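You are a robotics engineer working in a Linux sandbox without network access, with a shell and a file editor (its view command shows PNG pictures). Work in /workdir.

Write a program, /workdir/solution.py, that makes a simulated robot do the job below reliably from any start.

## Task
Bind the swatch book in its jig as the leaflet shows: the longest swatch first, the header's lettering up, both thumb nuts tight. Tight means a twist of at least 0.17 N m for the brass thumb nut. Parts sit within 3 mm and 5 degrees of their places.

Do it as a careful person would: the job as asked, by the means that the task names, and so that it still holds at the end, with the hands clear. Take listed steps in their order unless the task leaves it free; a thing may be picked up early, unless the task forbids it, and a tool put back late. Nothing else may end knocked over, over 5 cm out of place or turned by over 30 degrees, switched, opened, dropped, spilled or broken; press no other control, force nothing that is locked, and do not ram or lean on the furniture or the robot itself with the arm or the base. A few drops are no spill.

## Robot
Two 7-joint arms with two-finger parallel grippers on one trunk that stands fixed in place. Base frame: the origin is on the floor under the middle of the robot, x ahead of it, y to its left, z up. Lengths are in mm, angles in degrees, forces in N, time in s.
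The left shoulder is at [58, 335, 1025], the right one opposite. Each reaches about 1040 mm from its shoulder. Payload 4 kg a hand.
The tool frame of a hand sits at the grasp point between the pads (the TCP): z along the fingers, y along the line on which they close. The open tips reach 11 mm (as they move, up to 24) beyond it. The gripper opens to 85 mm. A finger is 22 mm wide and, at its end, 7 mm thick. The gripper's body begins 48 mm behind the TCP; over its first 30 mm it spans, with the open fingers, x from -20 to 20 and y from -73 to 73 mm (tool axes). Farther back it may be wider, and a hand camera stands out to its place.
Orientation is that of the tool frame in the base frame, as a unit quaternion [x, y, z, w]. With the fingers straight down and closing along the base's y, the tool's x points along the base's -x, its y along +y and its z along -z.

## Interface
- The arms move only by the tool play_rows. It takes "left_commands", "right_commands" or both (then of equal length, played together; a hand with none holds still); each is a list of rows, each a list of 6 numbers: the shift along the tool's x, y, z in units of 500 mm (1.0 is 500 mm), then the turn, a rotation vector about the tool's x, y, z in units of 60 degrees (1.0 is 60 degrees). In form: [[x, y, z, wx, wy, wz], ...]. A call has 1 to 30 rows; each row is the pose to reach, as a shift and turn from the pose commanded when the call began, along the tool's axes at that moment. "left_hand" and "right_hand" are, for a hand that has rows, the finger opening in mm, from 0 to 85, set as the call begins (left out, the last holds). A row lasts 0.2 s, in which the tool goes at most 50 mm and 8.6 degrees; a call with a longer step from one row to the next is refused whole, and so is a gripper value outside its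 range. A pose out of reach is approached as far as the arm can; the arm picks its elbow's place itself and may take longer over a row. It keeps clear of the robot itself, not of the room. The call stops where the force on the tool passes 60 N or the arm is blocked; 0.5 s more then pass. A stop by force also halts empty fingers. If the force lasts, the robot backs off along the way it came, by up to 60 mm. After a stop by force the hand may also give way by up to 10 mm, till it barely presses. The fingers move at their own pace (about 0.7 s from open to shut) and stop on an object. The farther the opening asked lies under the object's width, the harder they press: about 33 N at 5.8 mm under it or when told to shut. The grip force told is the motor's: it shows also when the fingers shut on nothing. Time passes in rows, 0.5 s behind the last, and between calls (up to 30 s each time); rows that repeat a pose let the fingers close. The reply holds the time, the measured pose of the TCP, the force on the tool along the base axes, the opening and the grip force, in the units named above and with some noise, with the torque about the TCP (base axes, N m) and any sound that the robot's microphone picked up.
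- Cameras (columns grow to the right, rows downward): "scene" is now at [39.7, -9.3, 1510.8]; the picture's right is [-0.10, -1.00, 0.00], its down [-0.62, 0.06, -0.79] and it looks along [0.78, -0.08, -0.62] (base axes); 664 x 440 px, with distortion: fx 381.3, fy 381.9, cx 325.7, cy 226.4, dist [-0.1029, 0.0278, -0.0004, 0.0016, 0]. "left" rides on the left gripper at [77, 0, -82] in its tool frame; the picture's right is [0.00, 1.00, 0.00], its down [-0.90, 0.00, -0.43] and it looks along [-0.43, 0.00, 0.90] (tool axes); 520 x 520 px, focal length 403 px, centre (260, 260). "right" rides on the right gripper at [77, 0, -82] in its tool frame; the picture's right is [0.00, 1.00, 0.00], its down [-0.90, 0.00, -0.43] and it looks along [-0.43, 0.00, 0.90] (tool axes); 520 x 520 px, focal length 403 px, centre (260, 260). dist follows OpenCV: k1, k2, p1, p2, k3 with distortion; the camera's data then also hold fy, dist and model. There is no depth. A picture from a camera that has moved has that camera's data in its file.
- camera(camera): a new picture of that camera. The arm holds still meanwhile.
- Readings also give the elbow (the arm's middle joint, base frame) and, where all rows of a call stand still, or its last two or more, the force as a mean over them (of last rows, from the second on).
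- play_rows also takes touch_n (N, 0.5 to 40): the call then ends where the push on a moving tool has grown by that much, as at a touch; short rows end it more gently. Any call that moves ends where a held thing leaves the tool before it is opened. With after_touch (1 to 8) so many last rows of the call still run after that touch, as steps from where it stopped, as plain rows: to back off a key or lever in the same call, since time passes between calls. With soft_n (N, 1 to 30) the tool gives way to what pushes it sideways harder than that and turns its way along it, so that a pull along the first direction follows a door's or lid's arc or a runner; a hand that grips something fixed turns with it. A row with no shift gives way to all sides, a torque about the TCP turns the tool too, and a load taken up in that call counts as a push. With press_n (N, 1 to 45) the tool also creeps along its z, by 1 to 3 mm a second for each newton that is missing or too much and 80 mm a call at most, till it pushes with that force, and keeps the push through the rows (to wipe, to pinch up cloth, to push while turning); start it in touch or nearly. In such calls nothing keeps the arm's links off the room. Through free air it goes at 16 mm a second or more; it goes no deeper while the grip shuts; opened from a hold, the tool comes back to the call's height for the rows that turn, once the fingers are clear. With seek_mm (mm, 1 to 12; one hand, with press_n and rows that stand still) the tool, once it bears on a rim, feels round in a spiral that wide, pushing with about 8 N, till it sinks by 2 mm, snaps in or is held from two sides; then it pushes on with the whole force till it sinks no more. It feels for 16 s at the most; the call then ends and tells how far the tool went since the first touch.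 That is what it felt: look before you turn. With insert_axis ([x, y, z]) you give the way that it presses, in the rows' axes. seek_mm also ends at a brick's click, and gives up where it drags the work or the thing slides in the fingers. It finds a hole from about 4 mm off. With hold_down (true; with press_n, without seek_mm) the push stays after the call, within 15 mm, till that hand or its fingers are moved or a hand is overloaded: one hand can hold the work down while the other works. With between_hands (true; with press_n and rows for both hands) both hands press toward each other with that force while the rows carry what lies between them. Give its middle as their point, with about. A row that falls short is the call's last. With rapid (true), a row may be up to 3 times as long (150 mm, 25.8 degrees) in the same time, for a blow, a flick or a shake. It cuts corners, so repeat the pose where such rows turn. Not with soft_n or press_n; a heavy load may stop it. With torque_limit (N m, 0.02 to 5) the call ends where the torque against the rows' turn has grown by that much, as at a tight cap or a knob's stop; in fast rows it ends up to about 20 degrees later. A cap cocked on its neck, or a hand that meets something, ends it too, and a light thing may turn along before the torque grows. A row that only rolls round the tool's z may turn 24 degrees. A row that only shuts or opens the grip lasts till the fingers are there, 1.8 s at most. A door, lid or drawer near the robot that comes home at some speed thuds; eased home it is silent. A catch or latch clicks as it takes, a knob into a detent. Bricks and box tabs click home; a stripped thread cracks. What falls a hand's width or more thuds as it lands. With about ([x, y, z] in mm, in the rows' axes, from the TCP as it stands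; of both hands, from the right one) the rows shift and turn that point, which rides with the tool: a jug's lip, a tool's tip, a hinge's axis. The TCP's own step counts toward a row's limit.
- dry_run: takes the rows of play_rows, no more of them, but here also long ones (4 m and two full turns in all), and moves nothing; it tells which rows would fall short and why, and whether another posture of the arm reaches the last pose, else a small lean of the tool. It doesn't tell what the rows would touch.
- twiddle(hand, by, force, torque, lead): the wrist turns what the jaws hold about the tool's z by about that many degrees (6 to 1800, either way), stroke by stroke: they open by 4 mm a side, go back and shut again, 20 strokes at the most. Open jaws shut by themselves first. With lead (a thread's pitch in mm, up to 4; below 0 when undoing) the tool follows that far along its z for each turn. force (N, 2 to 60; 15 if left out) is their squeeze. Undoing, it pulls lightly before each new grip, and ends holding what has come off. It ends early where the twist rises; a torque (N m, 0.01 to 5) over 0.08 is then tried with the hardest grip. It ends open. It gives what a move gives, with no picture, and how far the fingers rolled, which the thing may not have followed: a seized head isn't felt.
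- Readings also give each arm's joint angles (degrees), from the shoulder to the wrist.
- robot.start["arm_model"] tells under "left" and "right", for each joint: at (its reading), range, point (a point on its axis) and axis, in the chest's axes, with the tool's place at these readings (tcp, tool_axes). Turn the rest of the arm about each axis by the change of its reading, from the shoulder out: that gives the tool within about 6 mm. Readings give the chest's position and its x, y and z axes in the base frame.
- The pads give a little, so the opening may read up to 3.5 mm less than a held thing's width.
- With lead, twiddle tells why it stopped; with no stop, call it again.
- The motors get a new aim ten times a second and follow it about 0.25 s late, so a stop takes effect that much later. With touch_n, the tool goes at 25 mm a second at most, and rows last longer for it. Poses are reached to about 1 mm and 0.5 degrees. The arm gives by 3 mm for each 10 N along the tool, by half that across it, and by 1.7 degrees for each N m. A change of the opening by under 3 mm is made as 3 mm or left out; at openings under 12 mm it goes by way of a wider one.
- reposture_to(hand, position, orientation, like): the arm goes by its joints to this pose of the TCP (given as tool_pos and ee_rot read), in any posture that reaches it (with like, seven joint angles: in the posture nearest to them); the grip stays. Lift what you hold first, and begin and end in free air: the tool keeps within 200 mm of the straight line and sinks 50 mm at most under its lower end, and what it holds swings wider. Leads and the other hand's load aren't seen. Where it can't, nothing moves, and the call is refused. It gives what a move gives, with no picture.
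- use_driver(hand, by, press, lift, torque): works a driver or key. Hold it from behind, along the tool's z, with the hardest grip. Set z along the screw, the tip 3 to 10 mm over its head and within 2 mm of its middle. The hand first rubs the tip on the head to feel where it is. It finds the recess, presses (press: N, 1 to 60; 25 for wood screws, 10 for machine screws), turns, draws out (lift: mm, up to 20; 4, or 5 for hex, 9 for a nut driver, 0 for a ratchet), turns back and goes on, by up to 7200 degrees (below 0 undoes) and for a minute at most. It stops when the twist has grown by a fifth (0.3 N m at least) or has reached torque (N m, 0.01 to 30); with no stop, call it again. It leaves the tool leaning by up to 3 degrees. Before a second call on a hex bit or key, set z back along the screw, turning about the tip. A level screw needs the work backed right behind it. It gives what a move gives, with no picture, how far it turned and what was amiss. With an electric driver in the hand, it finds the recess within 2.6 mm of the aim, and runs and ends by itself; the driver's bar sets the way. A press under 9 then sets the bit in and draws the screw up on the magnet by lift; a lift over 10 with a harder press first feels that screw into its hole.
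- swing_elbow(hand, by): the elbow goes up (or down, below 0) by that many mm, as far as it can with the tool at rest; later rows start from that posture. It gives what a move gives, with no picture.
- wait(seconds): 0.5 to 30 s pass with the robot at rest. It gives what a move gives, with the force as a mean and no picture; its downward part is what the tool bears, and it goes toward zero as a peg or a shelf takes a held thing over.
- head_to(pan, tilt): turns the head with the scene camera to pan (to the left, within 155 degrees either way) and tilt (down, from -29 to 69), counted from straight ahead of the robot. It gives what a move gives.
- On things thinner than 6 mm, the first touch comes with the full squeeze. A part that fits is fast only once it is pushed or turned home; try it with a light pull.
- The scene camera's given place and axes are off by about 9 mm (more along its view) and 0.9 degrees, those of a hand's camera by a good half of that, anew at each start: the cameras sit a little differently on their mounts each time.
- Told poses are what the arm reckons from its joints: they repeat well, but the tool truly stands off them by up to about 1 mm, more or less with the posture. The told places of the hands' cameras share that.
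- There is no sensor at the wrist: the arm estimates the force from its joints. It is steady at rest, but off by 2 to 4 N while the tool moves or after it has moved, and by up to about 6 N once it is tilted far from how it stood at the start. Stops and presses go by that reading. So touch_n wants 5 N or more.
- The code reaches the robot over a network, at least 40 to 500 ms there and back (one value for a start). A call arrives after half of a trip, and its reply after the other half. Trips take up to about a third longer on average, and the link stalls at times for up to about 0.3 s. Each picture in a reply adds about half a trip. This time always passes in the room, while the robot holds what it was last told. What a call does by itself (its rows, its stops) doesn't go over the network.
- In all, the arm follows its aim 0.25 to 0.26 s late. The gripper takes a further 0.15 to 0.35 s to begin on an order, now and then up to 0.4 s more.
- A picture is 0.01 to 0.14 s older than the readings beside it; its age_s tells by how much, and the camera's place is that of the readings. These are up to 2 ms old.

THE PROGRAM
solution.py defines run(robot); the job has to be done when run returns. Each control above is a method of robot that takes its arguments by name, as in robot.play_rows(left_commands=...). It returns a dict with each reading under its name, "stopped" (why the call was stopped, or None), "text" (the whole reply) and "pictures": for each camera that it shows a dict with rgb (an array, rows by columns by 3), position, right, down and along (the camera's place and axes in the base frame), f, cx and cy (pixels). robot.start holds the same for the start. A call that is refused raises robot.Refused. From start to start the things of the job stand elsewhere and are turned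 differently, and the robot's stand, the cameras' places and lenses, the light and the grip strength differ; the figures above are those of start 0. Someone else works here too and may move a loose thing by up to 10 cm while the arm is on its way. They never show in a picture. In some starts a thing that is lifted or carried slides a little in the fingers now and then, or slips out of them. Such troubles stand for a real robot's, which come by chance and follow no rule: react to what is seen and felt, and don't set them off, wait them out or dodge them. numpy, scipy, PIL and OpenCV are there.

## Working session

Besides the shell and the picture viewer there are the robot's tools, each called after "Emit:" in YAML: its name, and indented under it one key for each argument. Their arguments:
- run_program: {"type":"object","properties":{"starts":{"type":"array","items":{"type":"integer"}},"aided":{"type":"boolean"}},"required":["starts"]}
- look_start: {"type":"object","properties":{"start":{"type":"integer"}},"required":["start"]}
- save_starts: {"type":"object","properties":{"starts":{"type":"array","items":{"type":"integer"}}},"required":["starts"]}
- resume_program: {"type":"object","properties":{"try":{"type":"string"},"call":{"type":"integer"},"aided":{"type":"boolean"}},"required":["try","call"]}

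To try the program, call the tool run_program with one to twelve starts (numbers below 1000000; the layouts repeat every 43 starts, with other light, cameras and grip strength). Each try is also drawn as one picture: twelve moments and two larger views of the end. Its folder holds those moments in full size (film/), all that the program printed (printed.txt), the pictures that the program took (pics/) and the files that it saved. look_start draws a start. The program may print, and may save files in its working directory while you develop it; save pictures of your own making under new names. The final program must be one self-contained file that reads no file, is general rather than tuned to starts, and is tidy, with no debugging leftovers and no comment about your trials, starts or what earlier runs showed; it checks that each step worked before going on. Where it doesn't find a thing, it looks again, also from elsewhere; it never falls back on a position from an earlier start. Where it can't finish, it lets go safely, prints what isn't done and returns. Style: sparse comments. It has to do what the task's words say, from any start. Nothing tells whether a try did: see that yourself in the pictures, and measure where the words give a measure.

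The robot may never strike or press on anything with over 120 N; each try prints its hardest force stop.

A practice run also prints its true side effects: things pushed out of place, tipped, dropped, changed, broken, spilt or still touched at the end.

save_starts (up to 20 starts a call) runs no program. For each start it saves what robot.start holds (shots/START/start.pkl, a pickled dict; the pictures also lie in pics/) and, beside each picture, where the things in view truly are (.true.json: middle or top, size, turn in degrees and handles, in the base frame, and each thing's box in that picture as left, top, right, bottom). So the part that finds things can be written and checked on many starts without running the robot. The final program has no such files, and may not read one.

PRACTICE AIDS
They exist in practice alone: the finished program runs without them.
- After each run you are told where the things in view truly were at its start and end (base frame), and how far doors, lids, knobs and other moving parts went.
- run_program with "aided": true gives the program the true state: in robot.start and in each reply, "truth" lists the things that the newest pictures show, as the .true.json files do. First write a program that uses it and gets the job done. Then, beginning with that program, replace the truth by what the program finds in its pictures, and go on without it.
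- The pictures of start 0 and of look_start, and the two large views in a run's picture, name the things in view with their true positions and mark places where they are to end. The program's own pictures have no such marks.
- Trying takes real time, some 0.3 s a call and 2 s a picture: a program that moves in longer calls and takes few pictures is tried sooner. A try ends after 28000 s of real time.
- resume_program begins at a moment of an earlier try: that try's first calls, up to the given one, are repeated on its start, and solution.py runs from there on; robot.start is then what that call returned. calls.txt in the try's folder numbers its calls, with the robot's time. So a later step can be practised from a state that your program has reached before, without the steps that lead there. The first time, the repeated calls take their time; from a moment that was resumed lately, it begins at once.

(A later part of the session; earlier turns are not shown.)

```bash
    def thread_on(self, plate, arm, hold, turned):
        """Brings the holes over the posts and lowers the plate to just above its seat."""
        def tool_for(z, shift=(0, 0, 0)):
            return frame(shift) @ raised(self.book, z + plate.thick) @ turned @ inv(hold)

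        for attempt in range(5):
            side = self.book[:3, 1] * np.sign(self.book[:3, 1] @ (arm.shoulder - self.book[:3, 3]))
            ahead = (self.book @ turned)[:3, 0]
            lead = apply(inv(hold), [0, 0, 20])[0] - HOLES[1, 0]
            shift = side * (44 + 4 * attempt) - ahead * max(lead + 35, 10)
            if attempt == 0:
                arm.travel(tool_for(POST_HEIGHT + 14, shift))
            else:
                arm.move(tool_for(POST_HEIGHT + 14, shift), 20.0, 4.0)
            hold, v = self.plate_in_hand(arm, plate, hold)
            rim = plate.rim[:, :3]
            if not self.find_posts(v.without([apply(arm.tool @ hold, np.vstack([rim, rim - plate.thick * UP]))], 4)):
                continue
            arm.move(tool_for(POST_HEIGHT + 10), 15.0, 4.0)
            hold, _ = self.plate_in_hand(arm, plate, hold)
            arm.place_exactly(tool_for(POST_HEIGHT + 3))
            note('over', vec(inv(tool_for(POST_HEIGHT + 3)) @ arm.tool), arm.read('contact_force'))  #D
            arm.move(tool_for(POST_HEIGHT - 8), 1.5, free=False, touch_n=6)
            hold, _ = self.plate_in_hand(arm, plate, hold)
            holes = apply(inv(self.book) @ arm.tool @ hold, HOLES - plate.thick * UP)
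            note('entered', holes, arm.read('contact_force'))  #D
            if holes[:, 2].max() < POST_HEIGHT - 3.5:
                pads = apply(inv(hold), hand_points(plate.width))[:, 2].min()
                drop = max(-pads - plate.thick + 0.5, 1.0) if not self.stack else 1.0
                now = inv(self.book) @ arm.tool @ hold
                end = raised(arm.aim, self.height + drop + plate.thick - now[2, 3])
                arm.move(end, 4.0, free=False, touch_n=10)
                note('lowered', vec(inv(end) @ arm.tool), arm.read('contact_force'))  #D
                return
            arm.move(raised(arm.aim, POST_HEIGHT + 14 - holes[:, 2].min()), 5.0)
        raise Trouble('the holes did not go over the posts')

    def is_seated(self, plate, arm, G):
        arm.rest()
        v = arm.picture()
        T = refit_plate([v], plate, snap([v], plate.edges, G, grid(span(4, 1), span(4, 1), span(3, 1.5))))
        off = inv(G) @ T
        note('seated', plate.name, vec(off), support([v], plate.edges, T), v=v, draw=[(T, plate.edges)])  #D
        return support([v], plate.edges, T) > 0.5 and gap(off[:3, 3], (0, 0)) < 3 and abs(off[2, 3]) < 2.5 and tilt(T) < 2

    def shift_plate(self, plate):
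        """Sets the plate down on the bench where a hand can take it well."""
        start = self.loose[plate]
        spots = [raised(T, plate.thick) @ frame([plate.length / 2 - plate.head, 0, 0])
                 for T in self.free_spots((plate.length / 2, plate.width / 2 + 15))]
        goals = [G for G in spots if gap(G[:3, 3], start[:3, 3]) > 30]
        for G in sorted(goals, key=lambda G: abs(G[1, 3] - self.book[1, 3] + 60) + 2 * (self.book[0, 3] - G[0, 3]))[:12]:
            plan = self.choose(self.plate_plans(plate, [G], (0, 180), plate.length))
            if plan:
                arm, grip, T, G = plan
                self.take_plate(plate, arm, grip, T)
                self.set_down(arm, raised(G, 2) @ grip, PLATE_OPENING)
                self.loose[plate] = G
                return
        raise Trouble('it is out of reach')

    def lay(self, plate):
        self.find(lambda: plate in self.loose)
        plan = self.choose(self.plate_plans(plate, self.seats(plate)))
        if not plan:
            self.shift_plate(plate)
            plan = self.choose(self.plate_plans(plate, self.seats(plate)))
        if not plan:
            raise Trouble('it is out of reach')
        arm, grip, T, G = plan
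        note('plan', plate.name, arm.side, vec(grip)[:3], angles(grip[:3, :3], 0))  #D
        turned = level((0, 0, 0), 180 * (G[:3, 0] @ self.book[:3, 0] < 0))
        self.take_plate(plate, arm, grip, T)
        self.thread_on(plate, arm, inv(grip), turned)
        self.let_go(arm, PLATE_OPENING, 70)
        if not self.is_seated(plate, arm, raised(self.book, self.height + plate.thick) @ turned):
            raise Trouble('it does not lie flat on the stack')
        self.stack.append(plate)

E
cat > src/g_nuts.py <<'E'
    # ------------------------------------------------------------ thumb nuts

    def inspect_nut(self, known):
        """Looks at a nut from two sides and gives its pose."""
        place = known[:3, 3]
        views = self.look(place, 185)
        if views:
            arm = views[0].arm
            near = [p for p in self.brass_in(views[0]) if gap(p, place) < 20]
            if near:
                place = min(near, key=lambda p: gap(p, place))
                views += self.look(place, 185, arm, heading=arm.azimuth(place) - 50 * arm.sign, pitch=0)
                T, score = find_nut(views, [arm.ground] * len(views), place)
                note('nut', T is not None and (T[:3, 3], tilt(T)), score, v=views[-1], draw=[(T, nut_edges)])  #D
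                if score > 0.35:
                    T = frame(T[:3, 3]) if tilt(T) < 9 else T
                    self.nuts = [T if n is known else n for n in self.nuts]
                    return T
        self.nuts = [n for n in self.nuts if n is not known]
        return None

    def nut_grips(self, T):
        """Grips across the disc, as (cost, arm, tool pose)."""
        boxes = self.obstacles(T) + self.rests
        way = bearing(T[:3, 2])
        headings = range(-180, 180, 10) if tilt(T) < 9 or tilt(T) > 171 else (way, way + 180)
        grips = []
        for heading, pitch in itertools.product(headings, range(-25, 61, 5)):
            for depth in (8.5, 7, 5.5, 4):
                tool = pinch(T[:3, 3], heading, pitch, NUT_SIZE, depth)
                arms = [arm for arm in self.arms if arm.reaches(tool)]
                room = self.room(raised(tool, -2), NUT_OPENING, NUT_SIZE, boxes) if arms else 0
                if room > 0.5:
                    cost = 6 / room + max(7 - depth, 0) + (max(-pitch, 0) / 10) ** 2
                    grips += [(cost + ((wrap(heading - arm.azimuth(T[:3, 3]))) / 100) ** 2, arm, tool) for arm in arms]
                    break
        return grips

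    def nut_goal(self, arm, hold, place, leans):
        """The tool's pose that stands the held nut upright at this place, or as near it as leans allow, and what tilt is left."""
        axis = hold[:3, 2]
        wanted = np.degrees(np.arctan2(axis[0], -axis[2]))
        pitch = np.clip(wanted, *leans)
        for turn in (0, -20, 20, -40, 40, -60, 60, -90, 90, -120, 120):
            R = attitude(arm.azimuth(place) + turn, pitch)
            tool = frame(place - R @ hold[:3, 3], R)
            if arm.reaches(tool):
                return tool, abs(wanted - pitch)
        return None, 180

    def take_nut(self, arm, tool, T):
        """Takes the nut after a last look, and gives its pose in the tool frame."""
        self.use(arm).travel(raised(tool, 60), 60)
        v = arm.picture()
        now = snap([v], nut_edges, T, grid(span(5, 0.7), span(5, 0.7), [0]))
        now = fit([(v, nut_edges)], now, [2, 2, 0.7, 0.01, 0.01, 0.01], (5, 3, 2))
        note('nut hover', now[:3, 3] - T[:3, 3], nut_score([v], [arm.ground], now), v=v, draw=[(now, nut_edges)])  #D
        if nut_score([v], [arm.ground], now) < 0.25:
            raise Trouble('it is no longer where it was')
        self.take(arm, now @ inv(T) @ tool, NUT_OPENING, NUT_SIZE)
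        self.nuts = [n for n in self.nuts if n is not T]
        return inv(tool) @ T

    def nut_in_hand(self, arm, hold):
        arm.rest()
        v = arm.picture()
        axis = unit(hold[:3, 2] * [1, 0, 1])
        hold = frame(hold[:3, 3] * [1, 0, 1], np.array([np.cross([0, 1, 0], axis), [0, 1, 0], axis]).T)
        tries = []
        for swing in (0, -10, 10, -20, 20):
            T = arm.tool @ hold @ nudge([0, 0, 0, 0, swing, 0])
            T = snap([v], nut_edges, T, grid(span(7, 0.7), [0], span(6, 1.5)) @ T[:3, :3].T)
            T = fit([(v, nut_edges)], T, [2, 0.2, 2, 0.2, 4, 0.01], (6, 4, 3, 2, 1.5))
            tries.append((support([v], nut_edges, T) - abs(swing) / 200, T))
        quality, T = max(tries, key=lambda t: t[0])
        note('nut hand', vec(inv(arm.tool @ hold) @ T), quality, v=v, draw=[(T, nut_edges)])  #D
        if quality < 0.4:
            raise Trouble('the nut is not made out in the fingers')
        return inv(arm.tool) @ T, v

    def post_top(self, i):
        return apply(self.book, HOLES[i] + POST_HEIGHT * UP)

    def stand_up(self, T, grips):
        """Turns the nut toward upright and sets it down on the bench."""
        spots = [apply(S, 13 * UP) for S in self.free_spots((25, 25))]
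        spot = min(spots, key=lambda p: gap(p, T[:3, 3]))
        plans = []
        for cost, arm, tool in grips:
            goal, left = self.nut_goal(arm, inv(tool) @ T, spot, (-25, 60))
            if goal is not None and (left < 22 or tilt(T) > 135 and abs(left - 90) < 15):
                plans.append((cost + (left if left < 22 else abs(left - 90)) / 5, arm, tool, goal))
        plan = self.first_feasible(plans, lambda plan: plan[2:])
        if not plan:
            raise Trouble('the nut cannot be set upright')
        arm, tool, goal = plan
        hold = self.take_nut(arm, tool, T)
        low = min(np.vstack([apply(goal, hand_points(NUT_SIZE))] + nut_hulls(goal @ hold))[:, 2])
        self.set_down(arm, raised(goal, self.ground_under(spot) + 1.0 - low), NUT_OPENING)
        self.nuts.append(frame(spot))

    def start_nut(self, i):
        """Sets a nut on this post."""
        for _ in range(8):
            self.find(lambda: self.nuts)
            T = self.inspect_nut(min(self.nuts, key=lambda n: gap(n[:3, 3], self.post_top(i))))
            if T is None:
                continue
            grips, plans = self.nut_grips(T), []
            for cost, arm, tool in grips:
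                goal, left = self.nut_goal(arm, inv(tool) @ T, self.post_top(i) + 4 * UP, (5, 50))
                if left < 1:
                    plans.append((cost + ((angles(goal[:3, :3], 0)[1] - 25) / 15) ** 2, arm, tool, goal))
            plan = self.first_feasible(plans, lambda plan: plan[2:])
            if plan:
                break
            self.stand_up(T, grips)
        else:
            raise Trouble('no nut could be taken')
        arm, tool, goal = plan
        note('nut plan', arm.side, arm.state_of(tool), arm.state_of(goal))  #D
        hold = self.take_nut(arm, tool, T)

        def tool_for(z, shift=(0, 0, 0)):
            tool, left = self.nut_goal(arm, hold, self.post_top(i) + (z + 9) * UP, (0, 58))
            if left > 3:
                raise Trouble('the nut has turned in the fingers')
            return frame(shift) @ tool

        for attempt in range(5):
            behind = -toward(arm.azimuth(self.post_top(i))) * (30 + 3 * attempt)
            arm.travel(tool_for(12, behind)) if attempt == 0 else arm.move(tool_for(12, behind), 15.0, 4.0)
            hold, v = self.nut_in_hand(arm, hold)
            if not self.find_posts(v.without(nut_hulls(arm.tool @ hold), 4), HOLES[i:i + 1]):
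                continue
            arm.move(tool_for(8), 15.0, 4.0)
            hold, _ = self.nut_in_hand(arm, hold)
            arm.place_exactly(tool_for(2.5))
            arm.move(tool_for(-6), 1.0, free=False, touch_n=6)
            hold, _ = self.nut_in_hand(arm, hold)
            sunk = self.post_top(i)[2] + 9 - (arm.tool @ hold)[2, 3]
            note('nut down', sunk, arm.read('contact_force'))  #D
            if sunk > 2.8:
                self.let_go(arm, NUT_OPENING, 30)
                self.capped.append(i)
                return
            arm.move(raised(arm.aim, 12), 4.0)
        raise Trouble('the nut did not go onto the post')

    def nut_on_post(self, arm, i, z):
        """The middle of the nut on this post, from above."""
        arm.rest()
        v = arm.picture()
        T = frame(apply(self.book, HOLES[i] + z * UP))
        T = snap([v], nut_edges, T, grid(span(4, 0.5), span(4, 0.5), span(6, 1.5)))
        T = fit([(v, nut_edges)], T, [2, 2, 3, 0.01, 0.01, 0.01], (5, 3, 2, 1.5))
        note('nut on post', apply(inv(self.book), T[:3, 3]) - HOLES[i], support([v], nut_edges, T), v=v, draw=[(T, nut_edges)])  #D
        if nut_score([v], [arm.ground], T) < 0.25:
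            self.capped.remove(i)
            raise Trouble('the nut is not on its post')
        return T[:3, 3]

    def stroke_plan(self, centre):
        """The arm, pitch and headings for the longest strokes round the post."""
        plans = []
        for arm, pitch, half in itertools.product(self.arms, (15, 20, 25, 30, 35, 40), (30, 40, 50, 60, 70)):
            mid = arm.azimuth(centre)
            if all(arm.reaches(pinch(centre, mid + s * half, pitch, NUT_SIZE, 7), 35) for s in (-1, 1)):
                plans.append((pitch - half + gap(arm.shoulder, centre) / 20, arm, pitch, mid + half, mid - half))
        if not plans:
            raise Trouble('the post is out of reach')
        return min(plans, key=lambda plan: plan[0])[1:]

    def is_tight(self, arm, centre):
        """Has the wrist try the twist, with the hand as upright as it reaches."""
        tool = next(T for T in (frame(centre - R @ [0, 0, tip_reach(NUT_SIZE) - 4.5], R)
                                for R in (attitude(arm.azimuth(centre), pitch) for pitch in range(0, 41, 2)))
                    if arm.reaches(T, 5))
        arm.move(tool)
        arm.last = self.robot.twiddle(hand=arm.side, by=15, lead=1.0, torque=TWIST)
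        arm.resync()
        note('twiddle', arm.state, [l for l in arm.last['text'].split('\n') if not l.startswith(('left', 'right', 'chest', 'head'))])  #D
        return 'rose to the torque' in arm.last['text']

    def tighten(self, i):
        if i not in self.capped:
            self.start_nut(i)
        seated = self.height + 9
        arm, pitch, first, last = self.stroke_plan(self.post_top(i))
        note('strokes', arm.side, pitch, first, last)  #D

        def grip(heading, lift=0.0):
            return arm.state_of(pinch(centre + lift * UP, heading, pitch, NUT_SIZE, 7))

        def arc(a, b, turn):
            return [grip(h) for h in np.linspace(a, b, int(abs(b - a) / turn) + 2)[1:]]

        centre = apply(self.book, HOLES[i] + (seated + 6) * UP)
        self.use(arm).travel(pinch(centre + 30 * UP, (first + last) / 2, pitch, NUT_SIZE, 7), 60)
        for _ in range(8):
            centre = self.nut_on_post(arm, i, centre[2] - self.book[2, 3])
            left = centre[2] - self.book[2, 3] - seated
            arm.play(arm.line(arm.state, grip(first, 30)), NUT_OPENING)
            arm.play(arm.line(arm.state, grip(first), 6.0))
            for _ in range(int(np.clip(round(left * 360 / (first - last)) + 1, 2, 9))):
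                arm.play(arc(arm.state[3], first, 16.0), rapid=True)
                arm.set_fingers(NUT_SIZE - 6.5)
                if abs(arm.read('width') - NUT_SIZE) > 3:
                    raise Trouble('the fingers missed the nut')
                centre[2] = max(centre[2] - (first - last) / 360, self.book[2, 3] + seated)
                arm.play(arc(first, last, 8.0), free=False)
                arm.set_fingers(NUT_OPENING)
            arm.play(arc(last, (first + last) / 2, 8.0))
            tight = centre[2] - self.book[2, 3] < seated + 0.5 and self.is_tight(arm, centre)
            arm.play(arm.line(arm.state, grip((first + last) / 2), 5.0), NUT_OPENING)
            arm.play(arm.line(arm.state, grip((first + last) / 2, 30), 10.0), 60)
            if tight and self.nut_on_post(arm, i, seated)[2] - self.book[2, 3] < seated + 2:
                return
        raise Trouble('the nut did not come tight')

E
cat > src/h_run.py <<'E'
    # ------------------------------------------------------------ all steps

    def manage(self, step, tries=6):
        """Gives None once the step is done, else the last trouble."""
        for _ in range(tries):
            try:
                return step()
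            except (Trouble, self.robot.Refused) as error:
                trouble = error
                note('TROUBLE', error)  #D
            self.calm()
        return trouble

    def calm(self):
        for _ in range(3):
            try:
                return self.recover()
            except (Trouble, self.robot.Refused):
                continue


def run(robot):
    job = Job(robot)
    steps = [(f'lay the {plate.name}', functools.partial(job.lay, plate)) for plate in PLATES]
    steps += [(f'tighten the {which} nut', functools.partial(job.tighten, i)) for i, which in enumerate(('outer', 'inner'))]
    for k, (_, step) in enumerate(steps):
        trouble = job.manage(step)
        if trouble:
            print('Not done:', ', '.join(name for name, _ in steps[k:]), f'({trouble}).')
            break
    else:
        print('The swatch book is bound and both nuts are tight.')
    job.manage(lambda: [arm.travel(arm.park) for arm in job.arms] and None, 2)
E
cat > dev/hook.py <<'E'


# ---- development only
import pickle, time, traceback
np.set_printoptions(precision=2, suppress=True, linewidth=250)
_N = dict(k=0, robot=None, f=None, views=[])
def vec(M): return np.r_[M[:3,3],Rot.from_matrix(M[:3,:3]).as_rotvec(degrees=True)]
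class Spy:
    def __init__(s, r): s.r = r; s.start = r.start; s.Refused = r.Refused; s.n = 0; s.t = 0; s.truth = None; s.log = []
    def __getattr__(s, name):
        def call(**k):
            s.n += 1
            rep = getattr(s.r, name)(**k); s.t = rep.get('time', s.t)
            if name == 'camera': s.truth = rep.get('truth')
            for l in rep['text'].split('\n'):
                if l.startswith('sound') or 'microphone' in l: note('SOUND', l)
            return rep
        return call
def note(tag, *a, v=None, draw=None):
    R = _N['robot']
    if R is None: return
    txt = ' '.join(f'{x:.2f}' if isinstance(x, float) else str(x).replace('\n', '').replace('array', '') for x in a)
    if v is not None:
        _N['k'] += 1; txt += f" [v{_N['k']}]"
        items = [(T, e(v.eye(T))) for T, e in draw if T is not None]
        pickle.dump(dict(tag=tag, rgb=v.rgb.astype(np.uint8), cam=v.cam, free=v.free, f=v.f, c=v.c, items=items, truth=R.truth, tool=v.arm.tool, ground=v.arm.ground, width=v.arm.read('width')), open(f"v{_N['k']}.pkl", 'wb'))
    _N['f'].write(f'{R.n} t{R.t:.0f} {tag}: {txt}\n'); _N['f'].flush()
_run = run
def run(robot):
    _N['robot'] = Spy(robot); _N['f'] = open('out.txt', 'w')
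    try: _run(_N['robot'])
    except Exception:
        _N['f'].write(traceback.format_exc()); _N['f'].flush(); print(traceback.format_exc()[-400:])
E
cat > dev/build.sh <<'E'
#!/bin/bash
cd /workdir
if [ "$1" = final ]; then cat src/*.py | grep -v '#D$' > solution.py; else cat src/*.py dev/hook.py $1 > solution.py; fi
python -m py_compile solution.py && wc -l solution.py
E
chmod +x dev/build.sh; dev/build.sh
python - <<'E'
s=open('/workdir/dev/lib.py').read()
s=s.replace("for _f in sorted(glob.glob('/workdir/src/*.py')): exec(compile(open(_f).read(),_f,'exec'))","exec(compile(''.join(open(_f).read() for _f in sorted(glob.glob('/workdir/src/*.py'))),'src','exec'))\ndef note(*a,**k): pass")
s+='''
class _A: pass
def loadv(run,k):
    d=pickle.load(open(f'/workdir/runs/{run}/v{k}.pkl','rb')); c=d['cam']
    v=View(dict(rgb=d['rgb'],position=c[:3,3],right=c[:3,0],down=c[:3,1],along=c[:3,2],f=d['f'][0],cx=d['c'][0]+.5,cy=d['c'][1]+.5)); v.free=d['free']; v.d=d
    v.arm=_A(); v.arm.ground=d['ground']; v.arm.tool=d['tool']
    return v
'''
open('/workdir/dev/lib.py','w').write(s)
open('/workdir/dev/show.py','w').write('''from lib import *
# show.py cols zoom half run:k,k ...
cols,k,half=int(sys.argv[1]),int(sys.argv[2]),int(sys.argv[3]); ims=[]
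for a in sys.argv[4:]:
    r,ks=a.split(':')
    for n in ks.split(','):
        v=loadv(r,n); items=[(T,E,(0,255,0)) for T,E in v.d['items']]
        c=np.mean(v.project(apply(items[0][0],items[0][1][:,:3])),0) if items else np.array([260,260])
        im=draw(v,items,k,(c,half) if half else None).copy(); cv2.putText(im,f"{r[4:]} {n} {v.d['tag']}",(4,16),0,.55,(255,255,255),1); ims.append(im)
sheet(ims,cols)
''')
E
```

```text
1323 solution.py
```

Emit:
run_program:
  starts: [4,0]
  aided: true

```text
start 4: the program ran to its end; ended at 896 s after 484 calls; force stops 0; side effects: none; picture: runs/010_start4/film.png
truly, at the start (base frame, mm): blue linen swatch middle [700.0, 195.0, 763.0], turned 180.0 degrees; cream linen swatch middle [700.0, -265.0, 763.0], turned 180.0 degrees; red linen swatch middle [700.0, 105.0, 763.0], turned 180.0 degrees; yellow linen swatch middle [700.0, -355.0, 763.0], turned 180.0 degrees; walnut header middle [620.0, -30.0, 764.0], turned -90.0 degrees; brass thumb nut middle [558.0, -76.0, 759.0], turned 110.0 degrees; brass thumb nut middle [569.0, -206.0, 759.0], turned 36.0 degrees; binding jig middle [700.0, -80.0, 750.0], turned -90.0 degrees; swatch book back middle [730.0, -80.0, 778.0], turned -90.0 degrees
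truly, at the end (base frame, mm): blue linen swatch middle [730.0, -71.0, 763.0], turned -89.0 degrees; cream linen swatch middle [729.0, -54.0, 769.0], turned -89.0 degrees; red linen swatch middle [729.0, -37.0, 775.0], turned -89.0 degrees; yellow linen swatch middle [729.0, -19.0, 781.0], turned -89.0 degrees; walnut header middle [728.0, -4.0, 788.0], turned -89.0 degrees; brass thumb nut middle [729.0, 24.0, 800.0], turned 109.0 degrees; brass thumb nut middle [729.0, -33.0, 800.0], turned 36.0 degrees; yellow air stapler middle [383.0, 881.0, 762.0], turned -82.0 degrees
The swatch book is bound and both nuts are tight.

start 0: the program ran to its end; ended at 583 s after 382 calls; force stops 0; side effects: none; picture: runs/010_start0/film.png
truly, at the start (base frame, mm): blue linen swatch middle [750.0, 245.0, 763.0], turned -180.0 degrees; cream linen swatch middle [750.0, -215.0, 763.0], turned -180.0 degrees; red linen swatch middle [750.0, 155.0, 763.0], turned -180.0 degrees; yellow linen swatch middle [750.0, -305.0, 763.0], turned -180.0 degrees; walnut header middle [670.0, 20.0, 764.0], turned -90.0 degrees; brass thumb nut middle [649.0, -123.0, 759.0], turned -144.0 degrees; brass thumb nut middle [604.0, -182.0, 759.0], turned 3.0 degrees
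truly, at the end (base frame, mm): blue linen swatch middle [781.0, -20.0, 763.0], turned -90.0 degrees; cream linen swatch middle [781.0, -3.0, 769.0], turned -90.0 degrees; red linen swatch middle [781.0, 15.0, 775.0], turned -90.0 degrees; yellow linen swatch middle [782.0, 32.0, 781.0], turned -90.0 degrees; walnut header middle [782.0, 47.0, 788.0], turned -91.0 degrees; brass thumb nut middle [842.0, 135.0, 759.0], turned 19.0 degrees; brass thumb nut middle [604.0, -182.0, 759.0], turned 3.0 degrees
Not done: tighten the outer nut, tighten the inner nut (a pose was out of reach).
```

```bash
cd /workdir; cut -c1-230 runs/010_start4/out.txt | grep -v ' dry:' ; grep ' dry:' runs/010_start4/out.txt | cut -c1-300 | head -3
```

```text
32 t49 survey: [699.29 -79.81 751.49  -0.     0.    89.99] [729.57  -1.95 759.46  -0.     0.    90.04] {91: ([619.57, -29.48, 769.59,   0.  ,  -0.  ,  90.11]), 155: ([731.6 , 105.46, 765.92,   0.  ,  -0.  ,   0.01]), 225: ([766.99
33 t49 plan: 225 mm swatch right [-34.8    0.    15.14] [ 0. 40. -0.]
35 t61 hover: 225 mm swatch [-0.49 -0.31  0.64  0.    0.   -0.13] 1.00 [v1]
43 t74 hand: 225 mm swatch [ 0.34  0.17  0.14 -0.03  0.25  0.33] 1.00 1.00 [v2]
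43 t74 posts: [-2.   -0.78  0.16  0.   -0.    0.04] 0.83 [v3]
46 t77 hand: 225 mm swatch [-0.09 -0.02 -0.12  0.05 -0.43 -0.  ] 1.00 1.00 [v4]
53 t84 over: [ 0.19  0.25 -0.3  -0.27 -0.06 -0.17] [-0.1, -0.2, -1.9]
56 t87 hand: 225 mm swatch [0.02 0.01 0.   0.02 0.01 0.01] 1.00 1.00 [v5]
56 t87 entered: [[ 28.75   0.4   35.78] [-28.25   0.44  35.85]] [0.2, -1.0, -3.0]
57 t90 lowered: [-0.27 -0.65  0.41 -0.09 -0.03 -0.19] [-0.8, -0.9, -0.2]
62 t94 seated: 225 mm swatch [ 0.13  0.76  0.59  0.   -0.    0.03] 0.98 [v6]
63 t94 plan: 190 mm swatch right [-73.47   0.    15.46] [ 0. 35. -0.]
65 t98 hover: 190 mm swatch [ 0.27 -0.23  0.47 -0.    0.   -0.08] 1.00 [v7]
73 t112 hand: 190 mm swatch [ 0.53  0.14 -0.17  0.12  0.1   0.15] 0.99 1.00 [v8]
73 t112 posts: [-0.   -0.06 -0.06  0.   -0.   -0.17] 0.85 [v9]
76 t115 hand: 190 mm swatch [ 0.04  0.   -0.02  0.06  0.05  0.02] 1.00 1.00 [v10]
83 t122 over: [-0.01  0.43 -0.12  0.28 -0.36  0.23] [-0.2, 0.1, -1.2]
86 t125 hand: 190 mm swatch [-0.   -0.   -0.03 -0.01 -0.03 -0.02] 0.99 1.00 [v11]
86 t125 entered: [[ 28.66  -0.13  35.51] [-28.34  -0.05  35.41]] [-0.2, -1.8, -0.9]
87 t127 lowered: [-0.15 -0.18  0.44  0.04 -0.03 -0.1 ] [-0.1, 0.1, -0.3]
92 t132 seated: 190 mm swatch [-0.42  0.13  0.16  0.    0.   -0.03] 0.95 [v12]
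93 t132 plan: 155 mm swatch right [-22.15   0.    15.61] [ 0. 30. -0.]
95 t135 hover: 155 mm swatch [ 0.13 -0.47 -0.07 -0.    0.   -0.04] 1.00 [v13]
103 t148 hand: 155 mm swatch [ 0.6  -0.06  0.65 -0.02  0.95 -0.26] 0.98 0.97 [v14]
103 t148 posts: [ 0.06  0.03  0.03  0.   -0.    0.08] 0.91 [v15]
106 t151 hand: 155 mm swatch [ 0.05 -0.06 -0.07 -0.09  0.25  0.12] 1.00 1.00 [v16]
113 t158 over: [-0.14  0.26 -0.17 -0.02  0.32  0.18] [-0.1, -1.1, -1.5]
116 t162 hand: 155 mm swatch [ 0.01  0.05  0.05 -0.04  0.2  -0.1 ] 0.96 0.95 [v17]
116 t162 entered: [[ 28.49  -0.37  35.3 ] [-28.51  -0.21  35.75]] [-0.7, -0.7, -1.0]
117 t164 lowered: [ 0.32  0.06 -0.74  0.02 -0.35  0.02] [-0.9, 0.4, 1.5]
122 t168 seated: 155 mm swatch [-0.4  -0.02  0.58  0.   -0.    0.13] 0.95 [v18]
123 t168 plan: 120 mm swatch right [-22.15   0.    15.61] [ 0. 30. -0.]
125 t172 hover: 120 mm swatch [-0.02  0.22  0.5  -0.    0.    0.02] 1.00 [v19]
133 t185 hand: 120 mm swatch [ 0.83  0.02  0.71  0.09  0.98 -0.05] 0.91 0.88 [v20]
133 t185 posts: [-0.09 -0.05  0.13 -0.   -0.   -0.01] 0.83 [v21]
136 t188 hand: 120 mm swatch [ 0.05 -0.02  0.    0.07  0.26  0.06] 0.90 0.85 [v22]
143 t195 over: [ 0.1   0.43  0.07  0.16 -0.07  0.06] [-0.1, -0.9, -1.8]
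146 t198 hand: 120 mm swatch [ 0.01 -0.01  0.01  0.05  0.    0.01] 0.89 0.84 [v23]
146 t198 entered: [[ 29.71   0.32  37.38] [-27.29   0.3   36.86]] [-1.5, -0.8, -1.9]
147 t200 lowered: [ 1.36 -0.07 -2.    0.02  0.27 -0.07] [-1.1, -0.8, 2.7]
152 t205 seated: 120 mm swatch [-0.27 -0.04  0.43  0.   -0.    0.06] 0.96 [v24]
154 t210 plan: header left [-22.95   0.    12.61] [ 0. 30. -0.]
156 t214 hover: header [-0.39  0.43 -0.84  0.   -0.    0.16] 0.87 [v25]
164 t225 hand: header [0.59 0.07 0.53 0.03 1.17 0.24] 0.85 0.77 [v26]
164 t225 posts: [1.15 0.3  0.13 0.   0.   0.02] 0.80 [v27]
167 t228 hand: header [-0.05  0.01  0.02  0.03 -0.12  0.  ] 0.86 0.75 [v28]
174 t235 over: [ 0.52 -0.54 -0.54 -0.07  0.05  0.42] [0.5, 1.6, -0.1]
177 t238 hand: header [ 0.14 -0.21 -0.04  0.05  0.47  0.08] 0.90 0.83 [v29]
177 t238 entered: [[-28.66   0.9   35.51] [ 28.34   0.6   35.92]] [0.7, 0.7, 1.3]
178 t240 lowered: [ 0.41  0.16 -0.15 -0.5   0.05  0.14] [1.1, 0.4, 1.5]
183 t244 seated: header [-0.65 -0.19  1.72  0.    0.    0.22] 0.83 [v30]
188 t256 nut: (([557.77, -76.26, 761.25]), np.float64(3.7637766571997724)) 0.81 [v31]
189 t256 nut plan: right [554.53 -76.83 779.21  10.    25.     0.  ] [727.22  24.12 825.81  27.96  25.     0.  ]
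191 t262 nut hover: [-0.55  0.34 -0.35] 0.86 [v32]
199 t274 nut hand: [ 0.83 -0.01 -1.38  0.    1.96 -0.  ] 0.87 [v33]
199 t274 posts: [-0.6   0.63  0.01 -0.   -0.    0.  ] 0.93 [v34]
202 t276 nut hand: [-0.21  0.01  0.65 -0.   -0.5  -0.  ] 0.91 [v35]
212 t286 nut hand: [ 2.12  0.01 -3.81 -0.   -8.59 -0.  ] 0.82 [v36]
212 t286 nut down: 9.32 [-0.8, 0.2, -0.9]
215 t290 strokes: left 15 45.51 -94.49
219 t300 nut on post: [ 1.28  0.97 44.75] 0.96 [v37]
256 t397 twiddle: [727.2   26.4  821.9  -39.26   4.26   1.03] ['time: 396.9', 'fingers rolled: 15.0', 'strokes: 1']
260 t401 nut on post: [ 1.87  1.61 42.76] 0.95 [v38]
277 t444 twiddle: [727.    27.3  822.   -39.52   4.04   0.96] ['time: 443.6', 'fingers rolled: 15.0', 'strokes: 1']
281 t447 nut on post: [ 1.99  2.12 41.26] 0.98 [v39]
294 t479 twiddle: [725.9   28.1  821.1  -39.53   3.86   0.78] ['time: 478.9', 'fingers rolled: 15.0', 'strokes: 1']
298 t483 nut on post: [ 2.16  1.68 40.92] 0.97 [v40]
311 t516 twiddle: [726.9   27.9  821.6  -39.53   3.72   0.85] ['time: 516.2', 'fingers rolled: 15.0', 'strokes: 1']
315 t520 nut on post: [ 2.31  2.08 39.58] 0.98 [v41]
328 t558 twiddle: [726.2   28.1  821.7  -28.01   3.97   0.16] ['time: 558.0', 'fingers rolled: 1.0', 'strokes: 2', 'stopped: the twist at the wrist rose to the torque asked for']
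332 t562 nut on post: [ 2.15  1.56 39.22] 0.94 [v42]
337 t573 nut: (([ 568.66, -206.14,  761.35]), np.float64(2.0351033795374045)) 0.87 [v43]
339 t579 nut plan: left [ 566.13 -204.02  779.31  -40.     25.      0.  ] [726.59 -30.37 825.82 -28.4   25.     0.  ]
341 t585 nut hover: [ 0.17  0.62 -0.3 ] 0.80 [v44]
349 t596 nut hand: [-0.14 -0.04 -1.72 -0.    1.89  0.  ] 0.96 [v45]
349 t596 posts: [ 1.6  -0.36 -0.01 -0.    0.   -0.  ] 0.86 [v46]
352 t599 nut hand: [-0.06 -0.04  0.06 -0.    0.88  0.  ] 0.97 [v47]
362 t610 nut hand: [  1.98  -0.03  -3.11   0.   -10.54   0.  ] 0.88 [v48]
362 t610 nut down: 8.73 [0.3, -0.9, 0.4]
365 t613 strokes: right 15 94.10 -45.90
369 t624 nut on post: [-1.36  1.74 45.4 ] 0.94 [v49]
410 t732 twiddle: [727.8  -32.7  821.5    9.22   3.76   0.96] ['time: 731.6', 'fingers rolled: 15.0', 'strokes: 1']
414 t735 nut on post: [-2.64  2.58 41.66] 0.93 [v50]
427 t767 twiddle: [727.   -34.   821.6    9.07   1.64   0.44] ['time: 766.8', 'fingers rolled: 15.0', 'strokes: 1']
431 t771 nut on post: [-3.64  2.94 41.03] 0.93 [v51]
444 t804 twiddle: [726.3  -34.7  820.9    9.07   1.65   0.56] ['time: 803.8', 'fingers rolled: 15.0', 'strokes: 1']
448 t808 nut on post: [-3.84  2.95 40.18] 0.97 [v52]
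461 t842 twiddle: [726.2  -34.4  821.7    8.96   2.11   0.52] ['time: 842.5', 'fingers rolled: 15.0', 'strokes: 1']
465 t847 nut on post: [-3.62  3.16 39.55] 0.89 [v53]
478 t885 twiddle: [725.9  -33.9  821.    19.92   2.11   0.09] ['time: 885.4', 'fingers rolled: 1.0', 'strokes: 2', 'stopped: the twist at the wrist rose to the torque asked for']
482 t890 nut on post: [-3.18  2.1  39.48] 0.90 [v54]
33 t49 dry: every row is in reach
63 t94 dry: every row is in reach
93 t132 dry: every row is in reach
```

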